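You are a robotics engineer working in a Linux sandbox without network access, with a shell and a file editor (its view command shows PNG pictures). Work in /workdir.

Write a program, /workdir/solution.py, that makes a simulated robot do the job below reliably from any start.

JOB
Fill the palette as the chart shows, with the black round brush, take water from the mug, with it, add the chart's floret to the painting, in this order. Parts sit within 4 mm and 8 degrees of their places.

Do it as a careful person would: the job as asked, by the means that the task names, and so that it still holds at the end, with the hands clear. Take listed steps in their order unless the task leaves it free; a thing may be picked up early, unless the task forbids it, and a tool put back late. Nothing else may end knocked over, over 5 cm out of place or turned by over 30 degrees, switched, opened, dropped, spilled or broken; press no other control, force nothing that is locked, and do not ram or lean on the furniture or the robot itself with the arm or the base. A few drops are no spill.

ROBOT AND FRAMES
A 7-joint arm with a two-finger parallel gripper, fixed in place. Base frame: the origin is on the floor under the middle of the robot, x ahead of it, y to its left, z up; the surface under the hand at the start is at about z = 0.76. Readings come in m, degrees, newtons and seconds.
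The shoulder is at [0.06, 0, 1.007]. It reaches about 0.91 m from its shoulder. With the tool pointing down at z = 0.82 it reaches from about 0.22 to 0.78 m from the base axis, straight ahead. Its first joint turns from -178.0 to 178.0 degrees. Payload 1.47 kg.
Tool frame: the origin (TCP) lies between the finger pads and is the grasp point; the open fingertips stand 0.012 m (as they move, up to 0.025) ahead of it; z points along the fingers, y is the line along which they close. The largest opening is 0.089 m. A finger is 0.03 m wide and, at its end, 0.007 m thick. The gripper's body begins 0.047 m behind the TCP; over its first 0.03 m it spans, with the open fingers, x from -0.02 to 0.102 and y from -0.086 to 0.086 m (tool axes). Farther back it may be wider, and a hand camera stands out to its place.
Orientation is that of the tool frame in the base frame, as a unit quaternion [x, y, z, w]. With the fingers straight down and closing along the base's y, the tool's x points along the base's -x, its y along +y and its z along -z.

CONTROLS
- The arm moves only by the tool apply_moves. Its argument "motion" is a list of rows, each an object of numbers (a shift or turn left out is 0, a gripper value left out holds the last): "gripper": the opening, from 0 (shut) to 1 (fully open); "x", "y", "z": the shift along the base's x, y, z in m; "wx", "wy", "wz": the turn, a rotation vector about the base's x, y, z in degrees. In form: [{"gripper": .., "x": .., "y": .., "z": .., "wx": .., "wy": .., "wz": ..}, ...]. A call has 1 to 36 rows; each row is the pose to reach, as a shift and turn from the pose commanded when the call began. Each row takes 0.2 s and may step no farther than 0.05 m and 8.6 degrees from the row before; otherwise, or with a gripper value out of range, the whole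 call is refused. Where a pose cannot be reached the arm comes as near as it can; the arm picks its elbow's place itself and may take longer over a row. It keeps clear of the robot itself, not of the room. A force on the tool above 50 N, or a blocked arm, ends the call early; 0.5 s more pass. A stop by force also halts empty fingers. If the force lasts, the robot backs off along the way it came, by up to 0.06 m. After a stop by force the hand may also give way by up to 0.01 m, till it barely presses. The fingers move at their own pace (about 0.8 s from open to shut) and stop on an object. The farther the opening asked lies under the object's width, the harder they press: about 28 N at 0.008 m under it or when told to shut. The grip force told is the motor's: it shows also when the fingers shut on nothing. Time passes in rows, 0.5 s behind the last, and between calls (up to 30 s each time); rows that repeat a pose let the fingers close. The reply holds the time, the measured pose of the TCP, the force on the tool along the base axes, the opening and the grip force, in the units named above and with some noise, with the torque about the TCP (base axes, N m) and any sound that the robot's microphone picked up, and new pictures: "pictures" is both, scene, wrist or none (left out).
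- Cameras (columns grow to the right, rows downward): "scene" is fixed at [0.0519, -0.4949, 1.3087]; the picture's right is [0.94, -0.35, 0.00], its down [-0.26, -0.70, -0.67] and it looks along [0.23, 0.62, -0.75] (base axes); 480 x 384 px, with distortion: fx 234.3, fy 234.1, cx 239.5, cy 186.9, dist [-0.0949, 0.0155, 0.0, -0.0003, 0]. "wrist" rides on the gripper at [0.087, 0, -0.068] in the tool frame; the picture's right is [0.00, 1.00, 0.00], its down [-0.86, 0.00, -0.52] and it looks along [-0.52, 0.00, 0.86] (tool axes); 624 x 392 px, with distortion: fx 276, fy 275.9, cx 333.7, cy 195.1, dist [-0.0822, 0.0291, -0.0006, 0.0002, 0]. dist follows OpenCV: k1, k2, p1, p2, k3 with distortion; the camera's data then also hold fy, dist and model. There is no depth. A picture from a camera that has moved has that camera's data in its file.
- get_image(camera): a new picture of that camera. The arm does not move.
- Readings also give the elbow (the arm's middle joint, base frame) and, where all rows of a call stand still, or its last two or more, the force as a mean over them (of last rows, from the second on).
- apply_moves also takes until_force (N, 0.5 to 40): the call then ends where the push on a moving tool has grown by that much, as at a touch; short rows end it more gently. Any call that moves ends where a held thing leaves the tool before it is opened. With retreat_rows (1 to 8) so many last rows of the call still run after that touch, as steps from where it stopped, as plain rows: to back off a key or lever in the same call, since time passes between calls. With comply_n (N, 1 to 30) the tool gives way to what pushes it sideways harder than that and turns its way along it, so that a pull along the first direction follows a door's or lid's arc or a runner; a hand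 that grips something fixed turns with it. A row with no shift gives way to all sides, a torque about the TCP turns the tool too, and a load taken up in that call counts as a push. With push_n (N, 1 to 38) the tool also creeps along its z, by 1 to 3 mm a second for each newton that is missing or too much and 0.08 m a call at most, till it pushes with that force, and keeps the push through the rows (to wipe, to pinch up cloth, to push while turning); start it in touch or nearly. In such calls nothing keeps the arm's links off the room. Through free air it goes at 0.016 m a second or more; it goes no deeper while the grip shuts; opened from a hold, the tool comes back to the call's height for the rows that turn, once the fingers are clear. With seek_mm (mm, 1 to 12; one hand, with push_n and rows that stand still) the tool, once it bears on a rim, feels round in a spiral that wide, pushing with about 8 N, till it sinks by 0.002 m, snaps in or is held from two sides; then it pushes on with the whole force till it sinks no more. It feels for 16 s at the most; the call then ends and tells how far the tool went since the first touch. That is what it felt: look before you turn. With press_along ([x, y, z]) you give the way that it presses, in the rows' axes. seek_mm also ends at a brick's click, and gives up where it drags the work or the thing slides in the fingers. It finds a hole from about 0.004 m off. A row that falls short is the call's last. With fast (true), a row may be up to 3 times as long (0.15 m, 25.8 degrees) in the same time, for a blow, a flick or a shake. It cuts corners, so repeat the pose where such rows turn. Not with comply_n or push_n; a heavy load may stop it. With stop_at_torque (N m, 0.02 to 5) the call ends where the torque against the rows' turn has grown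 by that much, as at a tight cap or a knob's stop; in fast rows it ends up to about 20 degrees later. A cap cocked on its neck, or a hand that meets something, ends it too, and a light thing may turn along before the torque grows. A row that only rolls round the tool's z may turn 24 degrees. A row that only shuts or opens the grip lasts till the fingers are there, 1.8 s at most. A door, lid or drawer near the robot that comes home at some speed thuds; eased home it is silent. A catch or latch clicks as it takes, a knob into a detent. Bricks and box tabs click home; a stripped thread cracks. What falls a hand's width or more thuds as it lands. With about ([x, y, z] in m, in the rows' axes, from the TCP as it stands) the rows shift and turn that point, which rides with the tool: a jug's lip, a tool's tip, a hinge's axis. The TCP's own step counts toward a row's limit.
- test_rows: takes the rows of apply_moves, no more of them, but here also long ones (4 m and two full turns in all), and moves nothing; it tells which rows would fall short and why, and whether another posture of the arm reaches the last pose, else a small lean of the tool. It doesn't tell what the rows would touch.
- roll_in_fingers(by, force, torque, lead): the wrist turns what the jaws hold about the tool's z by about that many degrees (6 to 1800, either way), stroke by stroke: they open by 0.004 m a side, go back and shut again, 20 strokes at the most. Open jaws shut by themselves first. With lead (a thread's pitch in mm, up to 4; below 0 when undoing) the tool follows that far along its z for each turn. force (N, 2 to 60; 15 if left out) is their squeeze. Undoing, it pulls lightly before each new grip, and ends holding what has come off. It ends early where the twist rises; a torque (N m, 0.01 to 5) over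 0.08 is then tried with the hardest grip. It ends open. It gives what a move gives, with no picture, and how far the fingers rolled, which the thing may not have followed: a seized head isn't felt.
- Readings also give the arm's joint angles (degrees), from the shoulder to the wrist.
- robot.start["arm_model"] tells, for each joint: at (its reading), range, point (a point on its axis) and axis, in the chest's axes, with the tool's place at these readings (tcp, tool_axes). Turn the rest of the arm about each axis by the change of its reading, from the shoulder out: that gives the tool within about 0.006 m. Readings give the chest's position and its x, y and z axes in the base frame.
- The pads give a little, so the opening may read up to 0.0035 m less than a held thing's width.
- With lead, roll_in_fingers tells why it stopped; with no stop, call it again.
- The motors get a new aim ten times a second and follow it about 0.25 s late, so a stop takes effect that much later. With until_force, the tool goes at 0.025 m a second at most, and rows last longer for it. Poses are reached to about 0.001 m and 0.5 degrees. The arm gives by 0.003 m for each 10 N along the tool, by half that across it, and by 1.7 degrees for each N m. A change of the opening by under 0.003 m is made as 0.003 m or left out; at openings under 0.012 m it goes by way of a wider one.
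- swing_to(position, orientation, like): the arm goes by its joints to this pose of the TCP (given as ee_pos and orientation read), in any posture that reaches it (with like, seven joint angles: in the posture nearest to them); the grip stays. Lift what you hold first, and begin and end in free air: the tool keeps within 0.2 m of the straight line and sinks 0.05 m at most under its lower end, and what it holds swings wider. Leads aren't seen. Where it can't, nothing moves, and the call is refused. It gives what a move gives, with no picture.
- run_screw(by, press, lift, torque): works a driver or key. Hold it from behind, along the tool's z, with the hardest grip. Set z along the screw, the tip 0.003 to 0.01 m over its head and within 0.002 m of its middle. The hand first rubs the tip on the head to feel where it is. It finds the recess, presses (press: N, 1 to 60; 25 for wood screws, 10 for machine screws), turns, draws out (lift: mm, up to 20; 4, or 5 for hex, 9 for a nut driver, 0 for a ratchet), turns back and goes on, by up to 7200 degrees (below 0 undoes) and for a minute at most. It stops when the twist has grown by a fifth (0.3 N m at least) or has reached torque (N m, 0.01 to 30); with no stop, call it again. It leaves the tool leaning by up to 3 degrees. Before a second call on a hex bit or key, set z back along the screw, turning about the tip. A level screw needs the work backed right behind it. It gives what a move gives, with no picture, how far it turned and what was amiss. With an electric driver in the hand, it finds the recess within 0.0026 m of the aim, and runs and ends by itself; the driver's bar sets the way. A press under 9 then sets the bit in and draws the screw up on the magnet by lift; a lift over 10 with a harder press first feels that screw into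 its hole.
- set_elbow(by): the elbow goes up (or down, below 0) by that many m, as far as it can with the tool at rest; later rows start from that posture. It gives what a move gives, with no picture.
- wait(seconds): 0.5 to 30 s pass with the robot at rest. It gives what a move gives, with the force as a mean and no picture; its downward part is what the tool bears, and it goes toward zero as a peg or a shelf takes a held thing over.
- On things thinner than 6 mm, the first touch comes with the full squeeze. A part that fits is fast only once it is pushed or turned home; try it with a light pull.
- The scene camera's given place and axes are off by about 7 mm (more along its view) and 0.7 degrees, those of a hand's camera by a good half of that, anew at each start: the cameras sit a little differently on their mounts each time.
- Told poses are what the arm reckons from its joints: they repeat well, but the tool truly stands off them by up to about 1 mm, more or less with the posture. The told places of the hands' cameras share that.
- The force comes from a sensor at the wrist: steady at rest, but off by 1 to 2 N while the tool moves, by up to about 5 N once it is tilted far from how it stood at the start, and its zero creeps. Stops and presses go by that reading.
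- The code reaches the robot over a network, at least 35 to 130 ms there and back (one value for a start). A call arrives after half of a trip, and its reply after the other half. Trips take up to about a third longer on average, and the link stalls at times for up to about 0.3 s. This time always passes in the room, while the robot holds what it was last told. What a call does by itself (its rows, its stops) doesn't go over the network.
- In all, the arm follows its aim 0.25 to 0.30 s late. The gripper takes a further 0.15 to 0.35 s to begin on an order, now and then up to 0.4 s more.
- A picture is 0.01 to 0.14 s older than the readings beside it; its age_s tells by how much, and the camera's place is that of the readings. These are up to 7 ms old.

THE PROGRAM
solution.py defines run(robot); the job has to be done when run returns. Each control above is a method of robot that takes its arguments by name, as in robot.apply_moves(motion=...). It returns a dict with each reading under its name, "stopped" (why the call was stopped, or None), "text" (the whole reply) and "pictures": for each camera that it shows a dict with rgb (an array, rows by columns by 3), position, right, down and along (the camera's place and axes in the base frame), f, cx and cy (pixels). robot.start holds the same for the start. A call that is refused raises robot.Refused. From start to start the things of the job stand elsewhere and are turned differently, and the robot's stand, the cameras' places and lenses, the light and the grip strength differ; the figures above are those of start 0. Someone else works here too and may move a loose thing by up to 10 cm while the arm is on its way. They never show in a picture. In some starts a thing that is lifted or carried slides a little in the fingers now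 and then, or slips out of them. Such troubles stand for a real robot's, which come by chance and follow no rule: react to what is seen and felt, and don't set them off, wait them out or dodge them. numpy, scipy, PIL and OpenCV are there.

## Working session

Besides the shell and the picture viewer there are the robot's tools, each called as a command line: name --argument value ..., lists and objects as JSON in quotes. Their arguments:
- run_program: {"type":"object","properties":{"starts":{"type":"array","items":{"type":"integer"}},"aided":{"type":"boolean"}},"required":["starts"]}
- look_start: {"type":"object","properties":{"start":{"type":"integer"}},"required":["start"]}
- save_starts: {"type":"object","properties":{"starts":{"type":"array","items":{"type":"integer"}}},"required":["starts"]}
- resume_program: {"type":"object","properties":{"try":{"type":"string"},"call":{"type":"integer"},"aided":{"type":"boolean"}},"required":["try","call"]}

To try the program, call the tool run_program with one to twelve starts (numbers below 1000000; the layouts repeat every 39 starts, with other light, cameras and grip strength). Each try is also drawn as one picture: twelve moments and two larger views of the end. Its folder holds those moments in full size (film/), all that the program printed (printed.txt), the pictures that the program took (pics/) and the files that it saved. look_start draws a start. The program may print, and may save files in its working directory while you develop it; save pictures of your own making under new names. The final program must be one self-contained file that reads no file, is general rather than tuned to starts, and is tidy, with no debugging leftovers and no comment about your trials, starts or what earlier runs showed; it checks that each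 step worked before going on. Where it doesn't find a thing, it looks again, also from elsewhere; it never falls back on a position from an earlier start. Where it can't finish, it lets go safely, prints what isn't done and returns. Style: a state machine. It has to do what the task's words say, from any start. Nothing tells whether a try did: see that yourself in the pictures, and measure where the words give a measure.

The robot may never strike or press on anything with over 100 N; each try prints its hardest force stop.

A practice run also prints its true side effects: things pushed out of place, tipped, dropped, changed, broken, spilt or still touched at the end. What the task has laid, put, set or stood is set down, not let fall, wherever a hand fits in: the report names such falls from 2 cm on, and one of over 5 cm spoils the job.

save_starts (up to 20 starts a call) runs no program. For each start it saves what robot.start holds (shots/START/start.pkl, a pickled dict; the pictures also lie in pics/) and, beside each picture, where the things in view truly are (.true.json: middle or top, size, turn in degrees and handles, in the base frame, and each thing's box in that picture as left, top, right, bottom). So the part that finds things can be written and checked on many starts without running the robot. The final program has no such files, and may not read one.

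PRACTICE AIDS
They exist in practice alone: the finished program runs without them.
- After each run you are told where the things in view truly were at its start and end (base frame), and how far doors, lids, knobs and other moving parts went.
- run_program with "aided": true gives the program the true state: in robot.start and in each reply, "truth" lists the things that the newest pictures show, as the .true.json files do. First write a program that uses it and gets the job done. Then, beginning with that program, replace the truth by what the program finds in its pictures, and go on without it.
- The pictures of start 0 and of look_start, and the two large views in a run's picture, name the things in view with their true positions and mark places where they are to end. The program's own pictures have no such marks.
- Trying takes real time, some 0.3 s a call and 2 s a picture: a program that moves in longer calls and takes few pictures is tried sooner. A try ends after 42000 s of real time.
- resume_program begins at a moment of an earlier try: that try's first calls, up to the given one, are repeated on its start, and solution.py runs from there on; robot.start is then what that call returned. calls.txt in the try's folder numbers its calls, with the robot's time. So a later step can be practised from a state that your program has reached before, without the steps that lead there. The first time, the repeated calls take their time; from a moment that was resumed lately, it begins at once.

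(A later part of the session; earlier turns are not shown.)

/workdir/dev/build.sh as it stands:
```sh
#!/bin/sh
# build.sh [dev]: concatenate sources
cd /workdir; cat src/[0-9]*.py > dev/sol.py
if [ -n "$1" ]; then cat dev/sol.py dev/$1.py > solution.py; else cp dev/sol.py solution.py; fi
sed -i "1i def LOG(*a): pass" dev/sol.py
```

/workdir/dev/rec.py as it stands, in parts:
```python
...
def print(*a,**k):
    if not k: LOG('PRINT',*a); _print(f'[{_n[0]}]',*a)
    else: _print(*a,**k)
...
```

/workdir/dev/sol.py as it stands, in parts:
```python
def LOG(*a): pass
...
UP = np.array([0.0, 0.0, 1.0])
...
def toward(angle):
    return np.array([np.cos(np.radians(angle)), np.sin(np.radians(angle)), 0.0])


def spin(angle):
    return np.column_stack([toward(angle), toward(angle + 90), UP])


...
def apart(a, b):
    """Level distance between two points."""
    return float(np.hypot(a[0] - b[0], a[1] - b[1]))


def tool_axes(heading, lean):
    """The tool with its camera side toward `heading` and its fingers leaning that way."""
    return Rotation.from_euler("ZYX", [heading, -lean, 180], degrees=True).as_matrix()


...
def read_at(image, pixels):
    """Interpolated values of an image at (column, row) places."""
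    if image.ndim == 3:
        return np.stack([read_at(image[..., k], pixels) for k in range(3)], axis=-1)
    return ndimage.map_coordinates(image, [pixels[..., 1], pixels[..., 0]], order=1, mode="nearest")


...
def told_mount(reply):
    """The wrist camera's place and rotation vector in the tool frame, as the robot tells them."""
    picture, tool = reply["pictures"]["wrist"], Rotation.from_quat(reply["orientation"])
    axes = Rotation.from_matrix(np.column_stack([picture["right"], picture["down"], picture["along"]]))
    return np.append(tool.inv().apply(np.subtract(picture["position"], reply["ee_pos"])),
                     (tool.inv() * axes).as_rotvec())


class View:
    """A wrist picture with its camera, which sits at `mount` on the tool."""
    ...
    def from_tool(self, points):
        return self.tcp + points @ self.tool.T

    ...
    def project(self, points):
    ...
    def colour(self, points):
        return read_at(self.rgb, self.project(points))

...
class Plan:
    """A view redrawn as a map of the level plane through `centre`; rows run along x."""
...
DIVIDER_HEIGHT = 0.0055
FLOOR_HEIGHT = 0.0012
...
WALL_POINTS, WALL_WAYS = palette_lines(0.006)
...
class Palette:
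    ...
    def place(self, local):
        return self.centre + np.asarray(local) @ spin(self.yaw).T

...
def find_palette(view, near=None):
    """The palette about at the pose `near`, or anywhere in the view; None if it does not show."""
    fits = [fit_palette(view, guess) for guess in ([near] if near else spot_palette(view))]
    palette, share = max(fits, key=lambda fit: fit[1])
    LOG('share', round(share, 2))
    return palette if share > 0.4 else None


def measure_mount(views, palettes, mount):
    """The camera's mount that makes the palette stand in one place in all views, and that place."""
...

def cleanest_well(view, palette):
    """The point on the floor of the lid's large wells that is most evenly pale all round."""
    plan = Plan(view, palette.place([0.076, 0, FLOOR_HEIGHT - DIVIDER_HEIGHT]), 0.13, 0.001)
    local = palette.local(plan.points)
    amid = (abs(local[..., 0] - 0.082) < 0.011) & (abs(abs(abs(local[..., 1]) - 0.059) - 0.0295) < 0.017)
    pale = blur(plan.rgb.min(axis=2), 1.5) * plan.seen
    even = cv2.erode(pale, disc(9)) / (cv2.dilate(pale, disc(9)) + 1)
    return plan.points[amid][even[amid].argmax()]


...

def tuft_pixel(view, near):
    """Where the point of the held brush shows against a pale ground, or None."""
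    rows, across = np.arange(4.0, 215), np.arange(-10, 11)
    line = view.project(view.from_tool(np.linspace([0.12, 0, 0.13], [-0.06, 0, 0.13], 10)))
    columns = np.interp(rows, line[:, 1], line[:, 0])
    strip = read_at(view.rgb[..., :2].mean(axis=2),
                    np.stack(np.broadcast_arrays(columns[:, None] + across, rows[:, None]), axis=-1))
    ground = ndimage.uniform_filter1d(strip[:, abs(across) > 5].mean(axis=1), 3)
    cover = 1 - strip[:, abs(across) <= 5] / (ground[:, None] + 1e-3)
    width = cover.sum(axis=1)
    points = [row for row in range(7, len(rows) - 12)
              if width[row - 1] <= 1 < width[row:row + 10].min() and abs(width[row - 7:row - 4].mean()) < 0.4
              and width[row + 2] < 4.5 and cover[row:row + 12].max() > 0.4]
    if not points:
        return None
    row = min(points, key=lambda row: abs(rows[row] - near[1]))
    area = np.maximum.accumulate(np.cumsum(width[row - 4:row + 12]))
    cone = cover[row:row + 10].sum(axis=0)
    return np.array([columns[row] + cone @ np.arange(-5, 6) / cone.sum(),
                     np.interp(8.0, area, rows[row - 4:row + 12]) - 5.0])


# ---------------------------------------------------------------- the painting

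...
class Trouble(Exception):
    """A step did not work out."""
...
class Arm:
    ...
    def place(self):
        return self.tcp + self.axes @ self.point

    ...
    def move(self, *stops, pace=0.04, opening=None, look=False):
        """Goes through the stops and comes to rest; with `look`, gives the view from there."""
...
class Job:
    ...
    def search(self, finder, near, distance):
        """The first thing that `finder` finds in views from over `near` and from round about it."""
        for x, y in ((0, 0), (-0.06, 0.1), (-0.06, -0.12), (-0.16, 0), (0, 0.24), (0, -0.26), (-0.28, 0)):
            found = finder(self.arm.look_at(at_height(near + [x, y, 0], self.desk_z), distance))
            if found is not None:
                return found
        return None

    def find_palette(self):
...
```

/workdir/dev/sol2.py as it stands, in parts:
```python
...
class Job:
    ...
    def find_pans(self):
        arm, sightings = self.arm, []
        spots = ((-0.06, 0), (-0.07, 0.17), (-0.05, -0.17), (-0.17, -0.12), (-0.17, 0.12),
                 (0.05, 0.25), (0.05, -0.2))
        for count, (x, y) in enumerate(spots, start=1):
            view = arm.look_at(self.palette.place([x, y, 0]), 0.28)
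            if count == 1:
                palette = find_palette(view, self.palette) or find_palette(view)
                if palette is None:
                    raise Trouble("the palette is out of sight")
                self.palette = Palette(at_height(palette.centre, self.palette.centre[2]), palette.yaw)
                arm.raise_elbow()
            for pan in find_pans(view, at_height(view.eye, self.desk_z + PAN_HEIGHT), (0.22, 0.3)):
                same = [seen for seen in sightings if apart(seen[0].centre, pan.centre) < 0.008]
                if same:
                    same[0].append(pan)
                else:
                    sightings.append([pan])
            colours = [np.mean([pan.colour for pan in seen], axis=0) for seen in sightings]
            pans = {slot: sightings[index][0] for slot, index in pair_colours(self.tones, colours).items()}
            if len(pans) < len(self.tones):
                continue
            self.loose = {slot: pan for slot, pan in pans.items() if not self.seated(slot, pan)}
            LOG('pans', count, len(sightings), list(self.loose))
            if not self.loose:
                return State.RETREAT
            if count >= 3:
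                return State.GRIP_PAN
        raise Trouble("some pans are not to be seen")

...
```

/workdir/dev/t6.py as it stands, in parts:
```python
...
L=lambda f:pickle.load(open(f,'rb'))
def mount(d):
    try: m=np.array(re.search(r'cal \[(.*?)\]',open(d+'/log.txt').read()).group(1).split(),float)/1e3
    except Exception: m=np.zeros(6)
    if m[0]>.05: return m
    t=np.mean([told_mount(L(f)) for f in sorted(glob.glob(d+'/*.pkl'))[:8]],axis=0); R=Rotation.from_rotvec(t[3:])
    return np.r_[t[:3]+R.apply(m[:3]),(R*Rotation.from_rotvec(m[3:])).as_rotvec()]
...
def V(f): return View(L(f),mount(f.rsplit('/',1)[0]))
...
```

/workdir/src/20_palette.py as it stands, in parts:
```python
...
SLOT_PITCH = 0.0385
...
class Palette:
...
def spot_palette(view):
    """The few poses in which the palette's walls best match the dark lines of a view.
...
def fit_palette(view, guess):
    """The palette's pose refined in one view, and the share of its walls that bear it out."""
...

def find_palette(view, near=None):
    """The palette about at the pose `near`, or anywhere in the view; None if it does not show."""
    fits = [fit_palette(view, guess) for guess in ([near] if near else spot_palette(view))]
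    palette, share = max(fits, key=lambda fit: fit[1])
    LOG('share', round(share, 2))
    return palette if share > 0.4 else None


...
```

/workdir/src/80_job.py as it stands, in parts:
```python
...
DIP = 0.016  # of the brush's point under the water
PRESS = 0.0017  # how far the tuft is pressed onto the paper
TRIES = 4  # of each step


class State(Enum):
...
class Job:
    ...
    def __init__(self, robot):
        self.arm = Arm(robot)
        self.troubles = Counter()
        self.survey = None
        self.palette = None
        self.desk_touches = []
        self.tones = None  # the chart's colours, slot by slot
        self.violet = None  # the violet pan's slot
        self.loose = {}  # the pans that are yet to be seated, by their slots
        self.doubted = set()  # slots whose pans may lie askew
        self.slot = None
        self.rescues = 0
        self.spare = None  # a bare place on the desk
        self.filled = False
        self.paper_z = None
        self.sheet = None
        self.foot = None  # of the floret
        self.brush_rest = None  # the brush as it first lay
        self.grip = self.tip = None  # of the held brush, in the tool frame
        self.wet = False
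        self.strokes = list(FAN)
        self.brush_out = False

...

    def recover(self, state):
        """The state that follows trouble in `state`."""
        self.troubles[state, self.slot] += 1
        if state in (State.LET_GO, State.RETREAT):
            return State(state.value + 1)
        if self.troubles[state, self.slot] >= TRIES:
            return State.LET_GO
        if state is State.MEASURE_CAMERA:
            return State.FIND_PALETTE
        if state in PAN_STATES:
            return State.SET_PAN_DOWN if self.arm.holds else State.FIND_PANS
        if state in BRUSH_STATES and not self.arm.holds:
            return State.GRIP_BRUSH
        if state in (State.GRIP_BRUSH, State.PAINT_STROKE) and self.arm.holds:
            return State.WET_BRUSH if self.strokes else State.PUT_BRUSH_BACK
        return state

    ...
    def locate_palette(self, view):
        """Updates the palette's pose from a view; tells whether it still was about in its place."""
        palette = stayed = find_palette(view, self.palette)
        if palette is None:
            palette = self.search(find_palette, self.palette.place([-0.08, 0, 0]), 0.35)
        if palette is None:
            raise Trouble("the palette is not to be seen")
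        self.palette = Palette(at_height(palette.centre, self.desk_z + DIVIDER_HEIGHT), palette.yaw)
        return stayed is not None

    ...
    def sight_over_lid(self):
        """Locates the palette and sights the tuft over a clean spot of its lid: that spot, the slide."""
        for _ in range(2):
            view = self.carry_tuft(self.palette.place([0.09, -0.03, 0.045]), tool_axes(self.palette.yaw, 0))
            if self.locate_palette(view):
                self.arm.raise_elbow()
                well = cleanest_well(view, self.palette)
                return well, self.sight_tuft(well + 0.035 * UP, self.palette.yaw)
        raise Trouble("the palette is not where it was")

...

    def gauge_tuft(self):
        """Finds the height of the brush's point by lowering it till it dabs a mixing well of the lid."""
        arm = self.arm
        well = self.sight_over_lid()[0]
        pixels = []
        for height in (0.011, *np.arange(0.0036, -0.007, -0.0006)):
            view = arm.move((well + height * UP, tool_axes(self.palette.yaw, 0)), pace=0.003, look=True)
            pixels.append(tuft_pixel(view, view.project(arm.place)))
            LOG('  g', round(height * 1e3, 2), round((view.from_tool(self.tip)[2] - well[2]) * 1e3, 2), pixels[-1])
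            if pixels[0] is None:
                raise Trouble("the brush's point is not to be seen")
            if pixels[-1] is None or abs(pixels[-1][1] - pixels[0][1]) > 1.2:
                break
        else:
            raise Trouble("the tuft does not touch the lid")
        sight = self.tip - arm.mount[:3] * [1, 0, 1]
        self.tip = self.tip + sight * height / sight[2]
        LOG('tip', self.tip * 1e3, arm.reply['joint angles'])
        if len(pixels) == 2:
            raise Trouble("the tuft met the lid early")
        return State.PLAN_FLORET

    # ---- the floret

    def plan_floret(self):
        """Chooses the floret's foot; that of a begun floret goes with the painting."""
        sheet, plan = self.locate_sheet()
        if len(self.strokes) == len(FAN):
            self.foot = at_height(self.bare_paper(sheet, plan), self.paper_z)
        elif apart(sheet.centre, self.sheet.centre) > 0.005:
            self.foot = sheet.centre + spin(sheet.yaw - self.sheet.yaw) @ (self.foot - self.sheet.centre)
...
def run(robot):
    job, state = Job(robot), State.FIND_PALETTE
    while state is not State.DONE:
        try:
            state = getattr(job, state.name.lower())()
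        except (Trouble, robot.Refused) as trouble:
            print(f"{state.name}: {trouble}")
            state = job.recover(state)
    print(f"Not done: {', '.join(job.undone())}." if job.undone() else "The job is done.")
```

View /workdir/v/a.png

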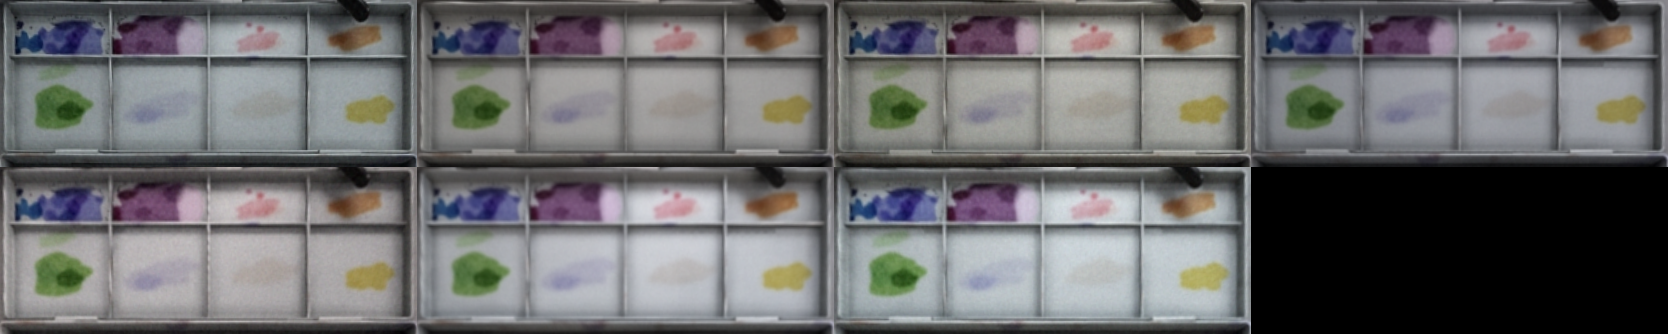

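```bash
cd /workdir && ls runs/012_start4 | grep pkl | sed -n '46,90p' | tr '\n' ' '; grep "  g \|tip " runs/012_start4/log.txt | cut -c1-80 | tail -16; cat > dev/g5.py <<'E'
from t6 import *
fs=sorted(glob.glob('runs/012_start4/*gauge*.pkl'))[-13:]+sorted(glob.glob('runs/012_start4/*.pkl'))[78:79]
r1=np.hstack([cv2.resize(cv2.getRectSubPix(V(f).rgb.astype(np.uint8),(40,60),(334.,48.))[...,::-1],None,fx=3,fy=3,interpolation=cv2.INTER_CUBIC) for f in fs])
cv2.imwrite('v/a.png',r1)
E
python3 dev/g5.py
```

```text
046_seat_pan.pkl 047_seat_pan.pkl 048_grip_pan.pkl 049_seat_pan.pkl 050_seat_pan.pkl 051_grip_pan.pkl 052_seat_pan.pkl 053_seat_pan.pkl 054_grip_pan.pkl 055_seat_pan.pkl 056_seat_pan.pkl 057_grip_pan.pkl 058_seat_pan.pkl 059_seat_pan.pkl 060_find_pans.pkl 061_feel_paper.pkl 062_grip_brush.pkl 063_grip_brush.pkl 064_grip_brush.pkl 065_grip_brush.pkl 066_gauge_tuft.pkl 067_gauge_tuft.pkl 068_gauge_tuft.pkl 069_gauge_tuft.pkl 070_gauge_tuft.pkl 071_gauge_tuft.pkl 072_gauge_tuft.pkl 073_gauge_tuft.pkl 074_gauge_tuft.pkl 075_gauge_tuft.pkl 076_gauge_tuft.pkl 077_gauge_tuft.pkl 078_gauge_tuft.pkl 079_gauge_tuft.pkl [68,191]   g 3.61 [330.83  43.39] [330.75  43.5 ]
[69,192]   g 4.09 [330.85  43.46] [330.75  43.5 ]
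[70,193]   g 2.81 [330.85  43.58] [330.75  43.5 ]
[71,194]   g 2.91 [330.9  43.5] [330.75  43.5 ]
[72,195]   g 1.37 [330.78  43.68] [330.75  43.5 ]
[73,196]   g 0.32 [330.9   43.61] [330.75  43.5 ]
[74,197]   g 1.48 [330.86  43.62] [330.75  43.5 ]
[75,198]   g -0.78 [331.    42.43] [330.75  43.5 ]
[76,199]   g -0.39 [331.1  42.5] [330.75  43.5 ]
[77,200]   g -1.04 [330.93  42.67] [330.75  43.5 ]
[78,201]   g -2.88 [331.17  37.58] [330.75  43.5 ]
[78,201] tip [ 75.82  -0.02 132.53]
```

View /workdir/v/a.png

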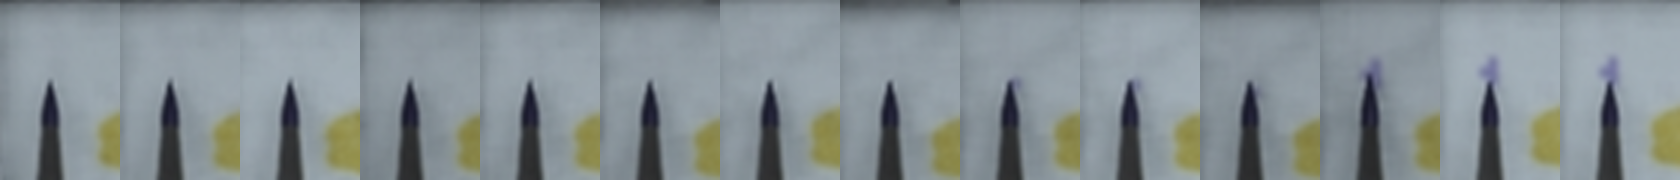

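```bash
cd /workdir
cat > dev/g6.py <<'E'
from t6 import *
def tuft2(view, near, w=(0,0,1), lo=.3, span=.3, A=6):
    rows, across = np.arange(4.0, 215), np.arange(-10, 11)
    line = view.project(view.from_tool(np.linspace([0.12, 0, 0.13], [-0.06, 0, 0.13], 10)))
    columns = np.interp(rows, line[:, 1], line[:, 0])
    img = view.rgb.max(axis=2) if w is None else view.rgb@np.array(w,np.float32)
    strip = read_at(img, np.stack(np.broadcast_arrays(columns[:, None] + across, rows[:, None]), axis=-1))
    ground = ndimage.uniform_filter1d(np.percentile(strip,70,axis=1), 5)
    cover = np.clip((1 - strip[:, abs(across) <= 5] / (ground[:, None] + 1e-3)-lo)/span,0,1)
    width = cover.sum(axis=1)
    r=int(near[1]-4-14)
    area=np.cumsum(width[r:r+34]+1e-6)
    return np.interp(A,area,rows[r:r+34])
def M(d): return mount(d)
sets=[('018_start9','017_start9','lid',[.0732,0,.1298],.76088),('018_start9','017_start9','paper',[.0732,0,.1298],.76936),
('019_start9','017_start9','s0',[.0732,0,.1298],.76936),('019_start9','017_start9','s1',[.0732,0,.1298],.76936),('017_start9','017_start9','gauge',[.0732,0,.1298],.76088),
('021_start12','017_start12','s0',[.0730,0,.1299],.77027),('017_start12','017_start12','gauge',[.0730,0,.1299],.76168),
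('020_start10','017_start10','s0',[.0730,0,.1297],.76977),('017_start10','017_start10','gauge',[.0730,0,.1297],.76108),('017_start11','017_start11','gauge',[.0736,0,.1294],.76138),('012_start4','012_start4','gauge',[.0758,0,.1325],.7612)]
if __name__=='__main__':
  for d,m,k,tip,z in sets:
    vs=[View(L(f),mount('runs/'+m)) for f in sorted(glob.glob(f'runs/{d}/*{k}*.pkl'))]; tip=np.array(tip)
    vs=sorted(vs,key=lambda v:-v.from_tool(tip)[2])[-15:]
    print(d,k); print(' z ',*[f'{(v.from_tool(tip)[2]-z)*1e3:5.1f}' for v in vs])
    for kw in (dict(),dict(w=(0,-.5,1.5),lo=.2,span=.4,A=10)):
        p=np.array([tuft2(v,v.project(v.from_tool(tip)),**kw) for v in vs]); print('   ',*[f'{x:5.1f}' for x in p[0]-p])
E
python3 dev/g6.py
```

```text
018_start9 lid
 z   19.9  19.7  19.6  19.4  -0.9  -1.6  -2.8  -4.0
      0.0   0.1   0.2  -0.6   1.7   4.2   6.6   8.6
      0.0   0.1  -0.0   0.2   2.2   4.6   7.1   9.0
018_start9 paper
 z   19.5  19.4  19.3  -0.8  -1.2  -1.4  -2.0  -2.4  -2.5  -2.8  -3.1  -3.1  -3.6  -3.8  -3.9
      0.0   0.0   2.0   3.1   4.7   3.3   6.0   5.7   4.4   7.1   6.1   8.0   6.9   4.4   7.6
      0.0  -0.0   1.9   4.3   6.8   4.9   9.5   9.3   6.9  10.6  10.1  11.1  10.3   4.4  11.1
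019_start9 s0
 z   20.7  13.5   4.7   2.9   2.2   2.0   1.4   0.2  -0.9  -0.9  -1.0  -1.1  -1.6  -1.9
      0.0   0.2   0.1  -0.1   0.2   0.3   0.6   0.2   1.7   2.6   2.0   1.5   2.5   4.2
      0.0   0.3   0.1  -0.0   0.2   0.3   0.5   0.3   1.6   2.0   1.6   1.5   2.4   3.2
019_start9 s1
 z   20.4  13.2   3.9   3.7   2.9   1.6   0.4   0.4  -0.4  -0.4  -0.6  -0.9  -2.0  -2.1
      0.0   0.4   0.4   0.5   0.8   0.5   0.7   0.5   4.1   1.7   1.3   3.1   6.5   4.8
      0.0   0.3   0.5   0.5   0.9   0.5   0.6   0.4   1.8   1.0   1.2   1.9   4.3   3.6
017_start9 gauge
 z   49.7  35.1  11.5   3.9   3.8   2.9   2.9   1.7   0.6
      0.0   0.1   0.2   0.3   0.1   0.0  -0.2  -0.1   0.5
      0.0   0.0   0.2   0.4   0.2   0.1   0.0  -0.0   0.5
021_start12 s0
 z   19.6  12.3   3.5   2.1   1.0   0.6   0.5  -0.5  -1.5  -1.8  -2.4  -2.4  -2.4  -2.7
      0.0   0.1   0.2   0.3   0.3   0.4   0.3   1.2   2.6   3.8   5.9  17.1   4.0   6.3
      0.0   0.2   0.3   0.5   0.5   0.5   0.5   1.2   2.3   2.7   3.7   3.9   3.1   3.9
017_start12 gauge
 z   50.1  35.5  10.9   3.8   3.7   2.9   2.8   1.9   1.9   0.8  -0.2
      0.0  -0.1  -0.1  -0.1  -0.1  -0.0   0.0   0.1   0.0   0.1   1.2
      0.0  -0.1  -0.0   0.0   0.1   0.1   0.3   0.3   0.2   0.3   1.2
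020_start10 s0
 z   20.7  13.2   3.4   3.2   3.0   1.8   0.5  -0.7  -1.2  -1.5  -1.5  -1.6  -2.1  -3.1
      0.0  -0.3   0.2   0.5   0.7   0.6   4.5   8.1  15.5  10.0   6.8   5.9  11.3  12.6
      0.0  -0.5   0.2   0.3   0.5   0.4   2.9   4.3   5.8   7.1   4.8   4.4   9.0  10.9
017_start10 gauge
 z   50.2  35.5  11.1   3.8   3.7   2.9   1.8   1.7   1.4   1.3   0.3
      0.0   0.1   0.1   0.2   0.0   0.1   0.2   0.2   0.2   0.2   2.0
      0.0   0.2   0.1   0.2   0.1   0.2   0.3   0.3   0.3   0.3   1.6
017_start11 gauge
 z   49.8  36.0  11.9   4.3   4.2   3.3   3.2   2.2   1.3   1.3  -0.6
      0.0  -0.1   0.2   0.4   0.3   0.2   0.3   0.5   0.3   0.3   4.3
      0.0  -0.0   0.2   0.5   0.4   0.3   0.4   0.6   0.4   0.5   3.3
012_start4 gauge
 z   51.8   5.2   4.6   2.0   1.5   0.8   0.7  -0.6  -0.7  -1.8  -2.5  -2.9  -3.1  -5.0
      0.0   0.2  -0.0   0.0   0.0   0.0  -0.0   0.0  -0.0   0.0   0.1   0.1   0.1   2.2
      0.0   0.1   0.1   0.1   0.2   0.1   0.1   0.1   0.0   0.1  -0.0  -0.0   0.1   1.9
```

```bash
cd /workdir && cp dev/sol.py dev/sol_old.py && python3 - <<'E'
import re
p='src/50_brush.py'; s=open(p).read()
i=s.index('def tuft_pixel')
s=s[:i]+'''def tuft_pixel(view, near):
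    """Where the point of the held brush shows against a pale ground, or None.

    It goes by blue light, in which violet paint is nearly as pale as the ground.
    """
    rows, across = np.arange(4.0, 215), np.arange(-10, 11)
    line = view.project(view.from_tool(np.linspace([0.12, 0, 0.13], [-0.06, 0, 0.13], 10)))
    columns = np.interp(rows, line[:, 1], line[:, 0])
    pixels = np.stack(np.broadcast_arrays(columns[:, None] + across, rows[:, None]), axis=-1)
    strip = read_at(view.rgb[..., 2], pixels)
    ground = ndimage.uniform_filter1d(np.percentile(strip, 70, axis=1), 5)[:, None] + 1e-3
    width = np.clip((0.7 - strip[:, abs(across) <= 5] / ground) / 0.3, 0, 1).sum(axis=1)
    points = [row for row in range(6, len(rows) - 12)
              if width[row - 1] <= 1 < width[row:row + 10].min()
              and width[row - 6:row - 3].mean() < 0.5 and width[row + 2] < 4.5]
    if not points:
        return None
    row = min(points, key=lambda row: abs(rows[row] - near[1]))
    area = np.cumsum(width[row - 3:row + 12] + 1e-6)
    return np.array([columns[row], np.interp(8.0, area, rows[row - 3:row + 12]) - 5.0])


'''
open(p,'w').write(s)
p='src/20_palette.py'; s=open(p).read()
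i=s.index('def cleanest_well')
s=s[:i]+'''def dabbing_spot(view, palette):
    """A spot off the middle of that mixing well of the lid whose paint is nearest to violet."""
    wells = palette.place([[0.076, 0.059 * y, FLOOR_HEIGHT - DIVIDER_HEIGHT] for y in np.arange(-1.5, 2)])
    _, green, blue = view.colour(wells).T
    return wells[(blue / (green + 1)).argmax()] + spin(palette.yaw) @ [0.012, 0.012, 0]


'''
open(p,'w').write(s)
E
sh dev/build.sh rec; cat > dev/g7.py <<'E'
from t6 import *
import sol_old
from g6 import sets
for d in sorted(glob.glob('runs/017_*')+glob.glob('runs/014_*')):
    out=[]
    for f in sorted(glob.glob(d+'/*.pkl')):
        if not re.search('wet_|load_|gauge|paint|put_',f): continue
        v=V(f)
        if v.opening>.012: continue
        n=v.project(v.from_tool(np.array([.0735,0,.13]))); a,b=tuft_pixel(v,n),sol_old.tuft_pixel(v,n)
        out.append([np.nan if a is None else a[1],np.nan if b is None else b[1]])
    if out:
        o=np.array(out); print(d[5:],len(o),'none',np.isnan(o).sum(0),'diff',np.nanmedian(o[:,0]-o[:,1]).round(2),*[f'{x:.1f}' for x in o[:,0]-np.nanmedian(o[:,0])])
for d,m,k,tip,z in sets[:1]+sets[2:3]+sets[5:6]:
    vs=[View(L(f),mount('runs/'+m)) for f in sorted(glob.glob(f'runs/{d}/*{k}*.pkl'))]; tip=np.array(tip)
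    vs=sorted(vs,key=lambda v:-v.from_tool(tip)[2])[-15:]
    print(d,k); print(' z ',*[f'{(v.from_tool(tip)[2]-z)*1e3:5.1f}' for v in vs])
    p=[tuft_pixel(v,v.project(v.from_tool(tip))) for v in vs]; p=np.array([np.nan if x is None else x[1] for x in p]); print('   ',*[f'{x:5.1f}' for x in p[0]-p])
E
python3 dev/g7.py
cat > dev/g8.py <<'E'
from t6 import *
d=sys.argv[1]; fs=sorted(glob.glob(d+'/*.pkl'))[:5]; m=told_mount(L(fs[0]))
p0=find_palette(View(L(fs[0]),m)); print(p0); ims=[];vs=[];ps=[]
for f in fs[1:]:
    r=L(f); v=View(r,m); p=find_palette(v,p0); print(p,r['joint angles'],r['pictures']['wrist'].get('age_s'),r['t']); vs.append(v);ps.append(p)
    im=v.rgb.astype(np.uint8)[...,::-1].copy()
    for q in v.project(p.place(WALL_POINTS)): cv2.circle(im,tuple(q.round().astype(int)),0,(0,0,255),-1)
    ims.append(im)
print(measure_mount(vs,ps,m))
cv2.imwrite('v/a.png',np.vstack([np.hstack(ims[:2]),np.hstack(ims[2:])]))
E
python3 dev/g8.py runs/017_start14
```

```text
014_start1 42 none [0 1] diff 1.85 -0.4 -0.5 0.6 29.0 -0.3 -0.3 -0.0 0.1 -0.1 -3.2 0.2 0.2 0.2 0.4 0.2 0.1 0.2 0.2 -0.0 -0.2 -0.1 -0.2 -0.3 -0.0 0.3 0.3 0.2 -0.4 -0.4 -0.3 -0.4 -0.5 -0.7 0.0 -0.3 0.2 -0.1 1.7 1.6 2.1 2.0 1.6
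014_start2 20 none [1 1] diff 1.72 -0.6 -0.6 1.2 nan -0.2 -0.1 0.4 0.2 -0.2 -0.1 -0.3 0.0 -0.0 0.0 0.2 0.4 -0.0 0.3 0.2 0.0
014_start5 32 none [1 1] diff 1.54 -0.1 0.0 0.8 nan -0.2 -0.1 0.0 0.2 -0.0 -0.0 0.1 -2.5 -0.1 -0.0 0.2 0.0 0.0 0.1 -0.0 -0.2 -0.1 -0.0 -1.9 -0.0 -0.2 0.3 0.2 0.3 0.2 0.6 0.3 0.3
014_start7 32 none [1 1] diff 0.97 -0.4 -0.4 1.7 nan -0.0 0.1 0.4 0.4 0.0 0.0 -0.1 0.3 0.3 0.5 0.2 -0.1 -0.1 -0.1 0.1 0.0 -0.1 -0.1 -0.1 -0.3 -0.3 -0.1 -0.0 0.1 0.2 0.2 0.0 -0.1
014_start8 31 none [1 1] diff 0.41 -0.0 -0.0 1.9 nan -0.1 -0.1 0.0 0.3 -0.2 -1.6 0.1 0.1 -0.1 -0.1 -0.1 0.0 0.0 -0.1 -0.0 -0.0 -0.1 -0.8 0.1 0.0 0.0 -0.0 0.1 0.2 0.4 0.3 0.1
017_start10 26 none [1 1] diff 0.92 -0.1 -0.2 0.4 nan -0.1 -0.1 0.2 0.1 0.1 0.1 -0.0 0.1 -0.0 -0.0 -0.0 -0.0 -1.8 0.1 -0.1 -0.1 0.0 0.3 0.2 0.0 0.6 0.3
017_start11 26 none [1 1] diff 1.09 -0.4 -0.2 0.3 nan -0.0 0.0 0.1 0.2 -0.1 -0.2 -0.3 -0.2 -0.1 -0.4 -0.2 -0.2 -4.0 0.0 0.1 0.1 0.0 0.3 0.0 0.2 0.2 0.1
017_start12 26 none [1 1] diff 0.66 -0.2 -0.2 0.4 nan -0.1 0.0 -0.1 0.1 0.1 -0.0 0.0 -0.1 -0.1 -0.2 -0.1 -0.2 -1.3 -0.0 0.1 0.2 0.2 0.2 0.2 0.2 0.0 0.2
017_start6 25 none [1 1] diff 1.3 -0.3 -0.1 0.3 nan -0.2 -0.1 -0.1 0.1 -0.0 -0.1 -0.0 0.0 0.0 -0.0 -0.1 -0.8 -0.1 0.1 0.0 0.1 0.3 0.1 0.1 0.2 0.1
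017_start9 26 none [1 2] diff 1.57 -0.2 -0.4 0.6 0.2 33.2 nan -0.4 -0.4 -0.2 -0.2 -0.3 -0.2 -0.4 -0.2 0.0 0.0 -0.6 0.3 0.2 0.1 0.3 0.3 0.2 0.2 0.3 -0.1
018_start9 lid
 z   19.9  19.7  19.6  19.4  -0.9  -1.6  -2.8  -4.0
      0.0   0.1   0.2  -0.6   1.7   4.0   6.4   8.5
019_start9 s0
 z   20.7  13.5   4.7   2.9   2.2   2.0   1.4   0.2  -0.9  -0.9  -1.0  -1.1  -1.6  -1.9
      0.0   0.2   0.1  -0.1   0.2   0.3   0.5   0.2   1.6   1.7   1.7   1.3   2.4   3.9
021_start12 s0
 z   19.6  12.3   3.5   2.1   1.0   0.6   0.5  -0.5  -1.5  -1.8  -2.4  -2.4  -2.4  -2.7
      0.0   0.2   0.2   0.3   0.3   0.4   0.3   1.1   2.5   2.9   5.2   3.2   3.4   5.6
Palette(centre=array([0.528, 0.154, 0.775]), yaw=-10.576499815087537)
Palette(centre=array([0.526, 0.153, 0.776]), yaw=-10.553089180111039) [-58.5, -28.1, 83.5, 154.8, -35.2, -3.5, 78.5] 0.052 14.2
Palette(centre=array([0.527, 0.146, 0.772]), yaw=-10.850889382225176) [-107.2, -21.1, 120.5, 118.9, 23.1, 52.3, 75.8] 0.041 20.9
Palette(centre=array([0.528, 0.16 , 0.772]), yaw=-10.812220145192311) [57.0, 16.4, -40.2, 117.6, 13.6, 50.3, -45.3] 0.049 32.2
Palette(centre=array([0.53 , 0.153, 0.775]), yaw=-10.759813188405948) [73.5, 1.2, -52.2, 139.7, -24.0, 24.2, 52.5] 0.026 35.2
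(array([ 0.078,  0.   , -0.062, -0.431, -0.427,  1.532]), Palette(centre=array([0.524, 0.153, 0.766]), yaw=-10.766518406698774), 0.00019330994060602158)
```

View /workdir/v/a.png

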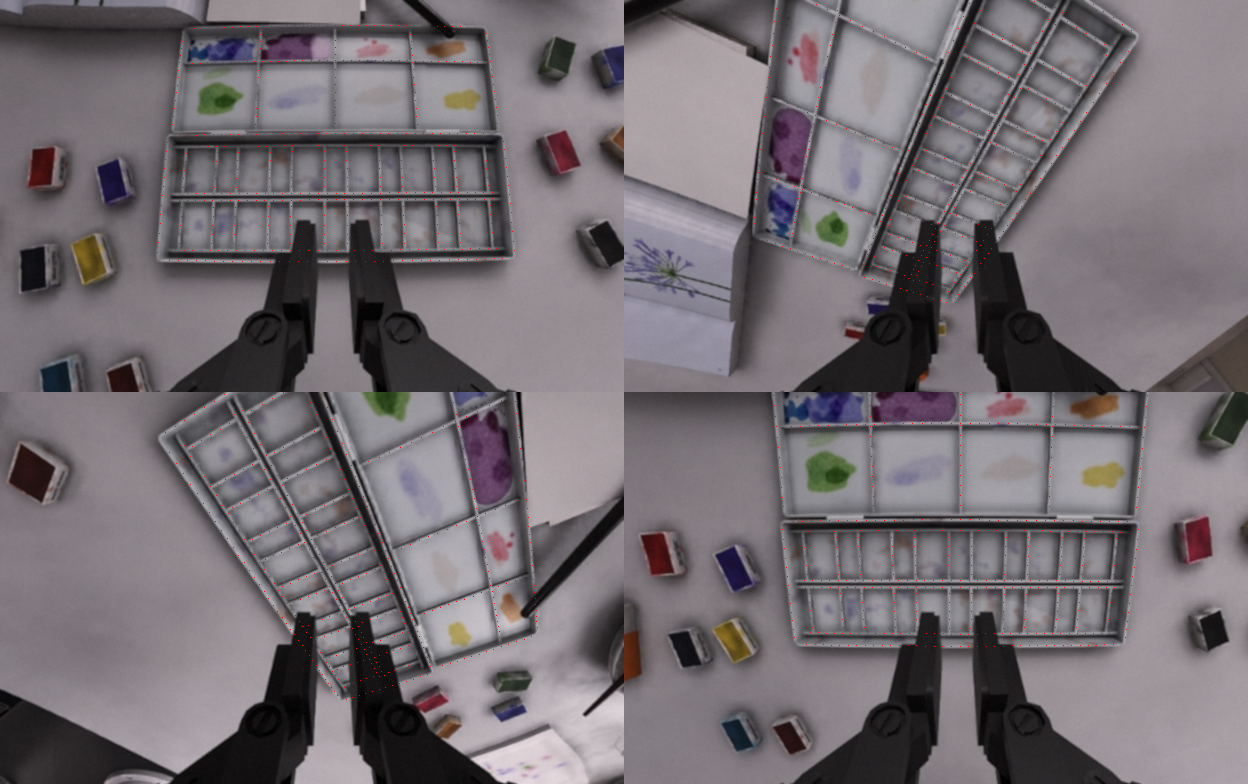

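```bash
cd /workdir && python3 - <<'E'
def sub(p,a,b):
    s=open(p).read(); assert s.count(a)==1,(p,a,s.count(a)); open(p,'w').write(s.replace(a,b))
sub('src/50_brush.py','rows[row - 3:row + 12]) - 5.0])','rows[row - 3:row + 12]) - 6.2])')
sub('src/20_palette.py','''def find_palette(view, near=None):
    """The palette about at the pose `near`, or anywhere in the view; None if it does not show."""
    fits = [fit_palette(view, guess) for guess in ([near] if near else spot_palette(view))]
    palette, share = max(fits, key=lambda fit: fit[1])
''','''def find_palette(view, near=None):
    """The palette about at the pose `near`, or anywhere in the view; None if it does not show."""
    shifts = 0.012 * np.array([[0, 0, 0], [1, 1, 0], [1, -1, 0], [-1, 1, 0], [-1, -1, 0]])
    guesses = [Palette(centre, near.yaw) for centre in near.place(shifts)] if near else spot_palette(view)
    palette, share = max((fit_palette(view, guess) for guess in guesses), key=lambda fit: fit[1])
''')
p='src/80_job.py'; s=open(p).read()
i=s.index('    def gauge_tuft'); j=s.index('    # ---- the floret')
s=s[:i]+'''    def gauge_tuft(self):
        """Finds the height of the brush's point by how the tuft bends on a mixing well of the lid."""
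        arm, rows = self.arm, []
        well = self.sight_over_lid()[0]
        for height in (0.012, 0.006, *np.arange(0.003, -0.008, -0.001)):
            view = arm.move((well + height * UP, tool_axes(self.palette.yaw, 0)), pace=0.003, look=True)
            pixel = tuft_pixel(view, view.project(arm.place))
            LOG('  g', round(height * 1e3, 2), round((view.from_tool(self.tip)[2] - well[2]) * 1e3, 2), pixel)
            if pixel is None:
                raise Trouble("the brush's point is not to be seen")
            rows.append(pixel[1])
            pressed = (rows[0] - rows[-1]) / BEND
            if pressed > 0.0012:
                break
        else:
            raise Trouble("the tuft does not touch the lid")
        sight = self.tip - arm.mount[:3] * [1, 0, 1]
        self.tip = self.tip + sight / sight[2] * (view.from_tool(self.tip)[2] - well[2] + pressed)
        LOG('tip', self.tip * 1e3, arm.reply['joint angles'])
        if pressed > 0.004:
            raise Trouble("the tuft met the lid early")
        return State.PLAN_FLORET

'''+s[j:]
open(p,'w').write(s)
sub(p,'''PRESS = 0.0017  # how far the tuft is pressed onto the paper
''','''BEND = 2100  # pixels that the brush's point shifts in the picture for each metre of press
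PRESS = 0.0019  # how far the tuft is pressed onto the paper
''')
sub(p,'self.palette.place([0.09, -0.03, 0.045])','self.palette.place([0.09, 0, 0.045])')
sub(p,'cleanest_well','dabbing_spot')
sub(p,'sights the tuft over a clean spot of its lid: that spot, the slide.','sights the tuft over its lid; gives the dabbing spot and the slide.')
E
sh dev/build.sh rec; cat > dev/g9.py <<'E'
from t6 import *
import sol_old
# does the wider search ever change the tracked palette pose?
for d in sys.argv[1:]:
    t=open(d+'/log.txt').read(); m=re.search(r'cal \[.*?\] \[(.*?)\] (\S+)',t); pal=Palette(np.array(m.group(1).split(),float)/1e3+[.002,0,0],float(m.group(2)))
    w=0;T=0;n=0;sh=[]
    for f in sorted(glob.glob(d+'/*.pkl')):
        if not re.search('seat_|find_pans|wet_|load_',f): continue
        v=V(f); t0=time.time(); a=find_palette(v,pal); T+=time.time()-t0; n+=1; b=sol_old.find_palette(v,pal)
        if (a is None)!=(b is None): print(f,a,b)
        elif a: w=max(w,apart(a.centre,b.centre)); sh.append([fit_palette(v,pal)[1],max(fit_palette(v,Palette(pal.place(s),pal.yaw))[1] for s in ([0,.0385,0],[0,-.0385,0],[0,.02,0],[.03,0,0]))])
    sh=np.array(sh); print(d,w*1e3,T/n,'true share min',sh[:,0].min(),'alias max',sh[:,1].max(),'min gap',(sh[:,0]-sh[:,1]).min())
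E
python3 dev/g9.py runs/017_start{6,9,11}
```

```text
runs/017_start6 0.0007570919537234196 0.15450233731951032 true share min 0.402834008097166 alias max 0.8240740740740741 min gap 0.04214286338874268
runs/017_start9 0.041930989473589565 0.15656060950700626 true share min 0.4225663716814159 alias max 0.8047138047138047 min gap 0.05606151731248388
runs/017_start11 0.04758316899910171 0.1518007687159947 true share min 0.4980237154150198 alias max 0.7993311036789298 min gap 0.05111111111111111
```

```bash
cd /workdir && for d in runs/017_* runs/014_*; do echo -n "$d: "; grep share $d/log.txt | sort -k3 -n | head -4 | tr '\n' ' '; echo; done; python3 - <<'E'
def sub(p,a,b):
    s=open(p).read(); assert s.count(a)==1,(p,a,s.count(a)); open(p,'w').write(s.replace(a,b))
sub('src/20_palette.py','''    shifts = 0.012 * np.array([[0, 0, 0], [1, 1, 0], [1, -1, 0], [-1, 1, 0], [-1, -1, 0]])
''','''    shifts = [[0, y, 0] for y in (0, -SLOT_PITCH, SLOT_PITCH)]
    shifts += [[x, y, 0] for x in (-0.012, 0.012) for y in (-0.012, 0.012)]
''')
sub('src/20_palette.py','share > 0.4','share > 0.35')
sub('src/80_job.py','''        palette = stayed = find_palette(view, self.palette)
        if palette is None:
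''','''        palette = find_palette(view, self.palette)
        stayed = palette is not None and apart(palette.centre, self.palette.centre) < 0.006
        if not stayed:
''')
sub('src/80_job.py','return stayed is not None','return stayed')
sub('src/80_job.py','''    while state is not State.DONE:
        try:
            state = getattr(job, state.name.lower())()
''','''    while state is not State.DONE:
        try:
            state = job.step(state)
''')
sub('src/80_job.py','''    def recover(self, state):''','''    def step(self, state):
        self.visits[state, self.slot] += 1
        if self.visits[state, self.slot] > VISITS:
            raise Trouble("this step keeps coming round")
        return getattr(self, state.name.lower())()

    def recover(self, state):''')
sub('src/80_job.py','''        self.troubles = Counter()
''','''        self.visits, self.troubles = Counter(), Counter()
''')
sub('src/80_job.py','''TRIES = 4  # of each step
''','''TRIES = 4  # a step may go wrong this often
VISITS = 20  # and be taken this often in all
''')
E
sh dev/build.sh rec; cat > dev/chk.py <<'E'
# chk.py dirs: stroke widths/lengths + prints
from t6 import *
for d in sys.argv[1:]:
    t=open(d+'/log.txt').read(); out=[]
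    for m in re.finditer(r'\[(\d+),\d+\] foot \[(.*?)\] (\S+)',t):
        fs=glob.glob(d+f'/{int(m.group(1))+1:03d}_*.pkl')
        if not fs: continue
        v=V(fs[0]); foot=np.array(m.group(2).split(),float)/1e3; yaw=float(m.group(3))
        al,ac=np.arange(.0095,.0131,.0005),np.arange(-.005,.0026,.0001)
        g=v.colour(foot+al[:,None,None]*toward(yaw)+ac[:,None]*toward(yaw+90))[...,1]
        paper=np.median(Plan(v,foot,.02,.001).rgb[...,1]); dk=1-g/paper
        out.append(np.median((dk>.5*dk.max(axis=1,keepdims=True)).sum(1))*.1)
    print(d[5:],'w',np.round(out,1),'len',[round(float(x)*1e3,1) for x in re.findall(r'stroke (\S+) \[',t)],'gauges',t.count('] tip '))
E
```

```text
runs/017_start10: [80,235] share 0.71 [47,174] share 0.72 [52,191] share 0.74 [42,157] share 0.75 
runs/017_start11: [49,170] share 0.66 [45,159] share 0.68 [88,251] share 0.68 [55,184] share 0.69 
runs/017_start12: [46,162] share 0.73 [79,229] share 0.73 [1,4] share 0.75 [55,191] share 0.75 
runs/017_start14: [18,60] share 0.59 [13,43] share 0.6 [3,9] share 0.61 [1,4] share 0.62 
runs/017_start6: [46,171] share 0.65 [78,234] share 0.65 [55,197] share 0.72 [57,201] share 0.72 
runs/017_start9: [87,259] share 0.62 [54,195] share 0.63 [65,223] share 0.66 [1,4] share 0.7 
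runs/014_start1: [54,163] share 0.6 [104,240] share 0.62 [1,4] share 0.65 [65,185] share 0.65 
runs/014_start2: [89,223] share 0.58 [48,154] share 0.59 [75,209] share 0.59 [82,216] share 0.6 
runs/014_start5: [46,148] share 0.62 [86,216] share 0.62 [57,171] share 0.67 [65,179] share 0.67 
runs/014_start6: [53,156] share 0.61 [60,164] share 0.61 [67,172] share 0.62 [46,148] share 0.64 
runs/014_start7: [86,216] share 0.64 [46,148] share 0.66 [51,161] share 0.75 [57,171] share 0.75 
runs/014_start8: [57,175] share 0.65 [95,241] share 0.66 [62,188] share 0.69 [66,194] share 0.69 
```

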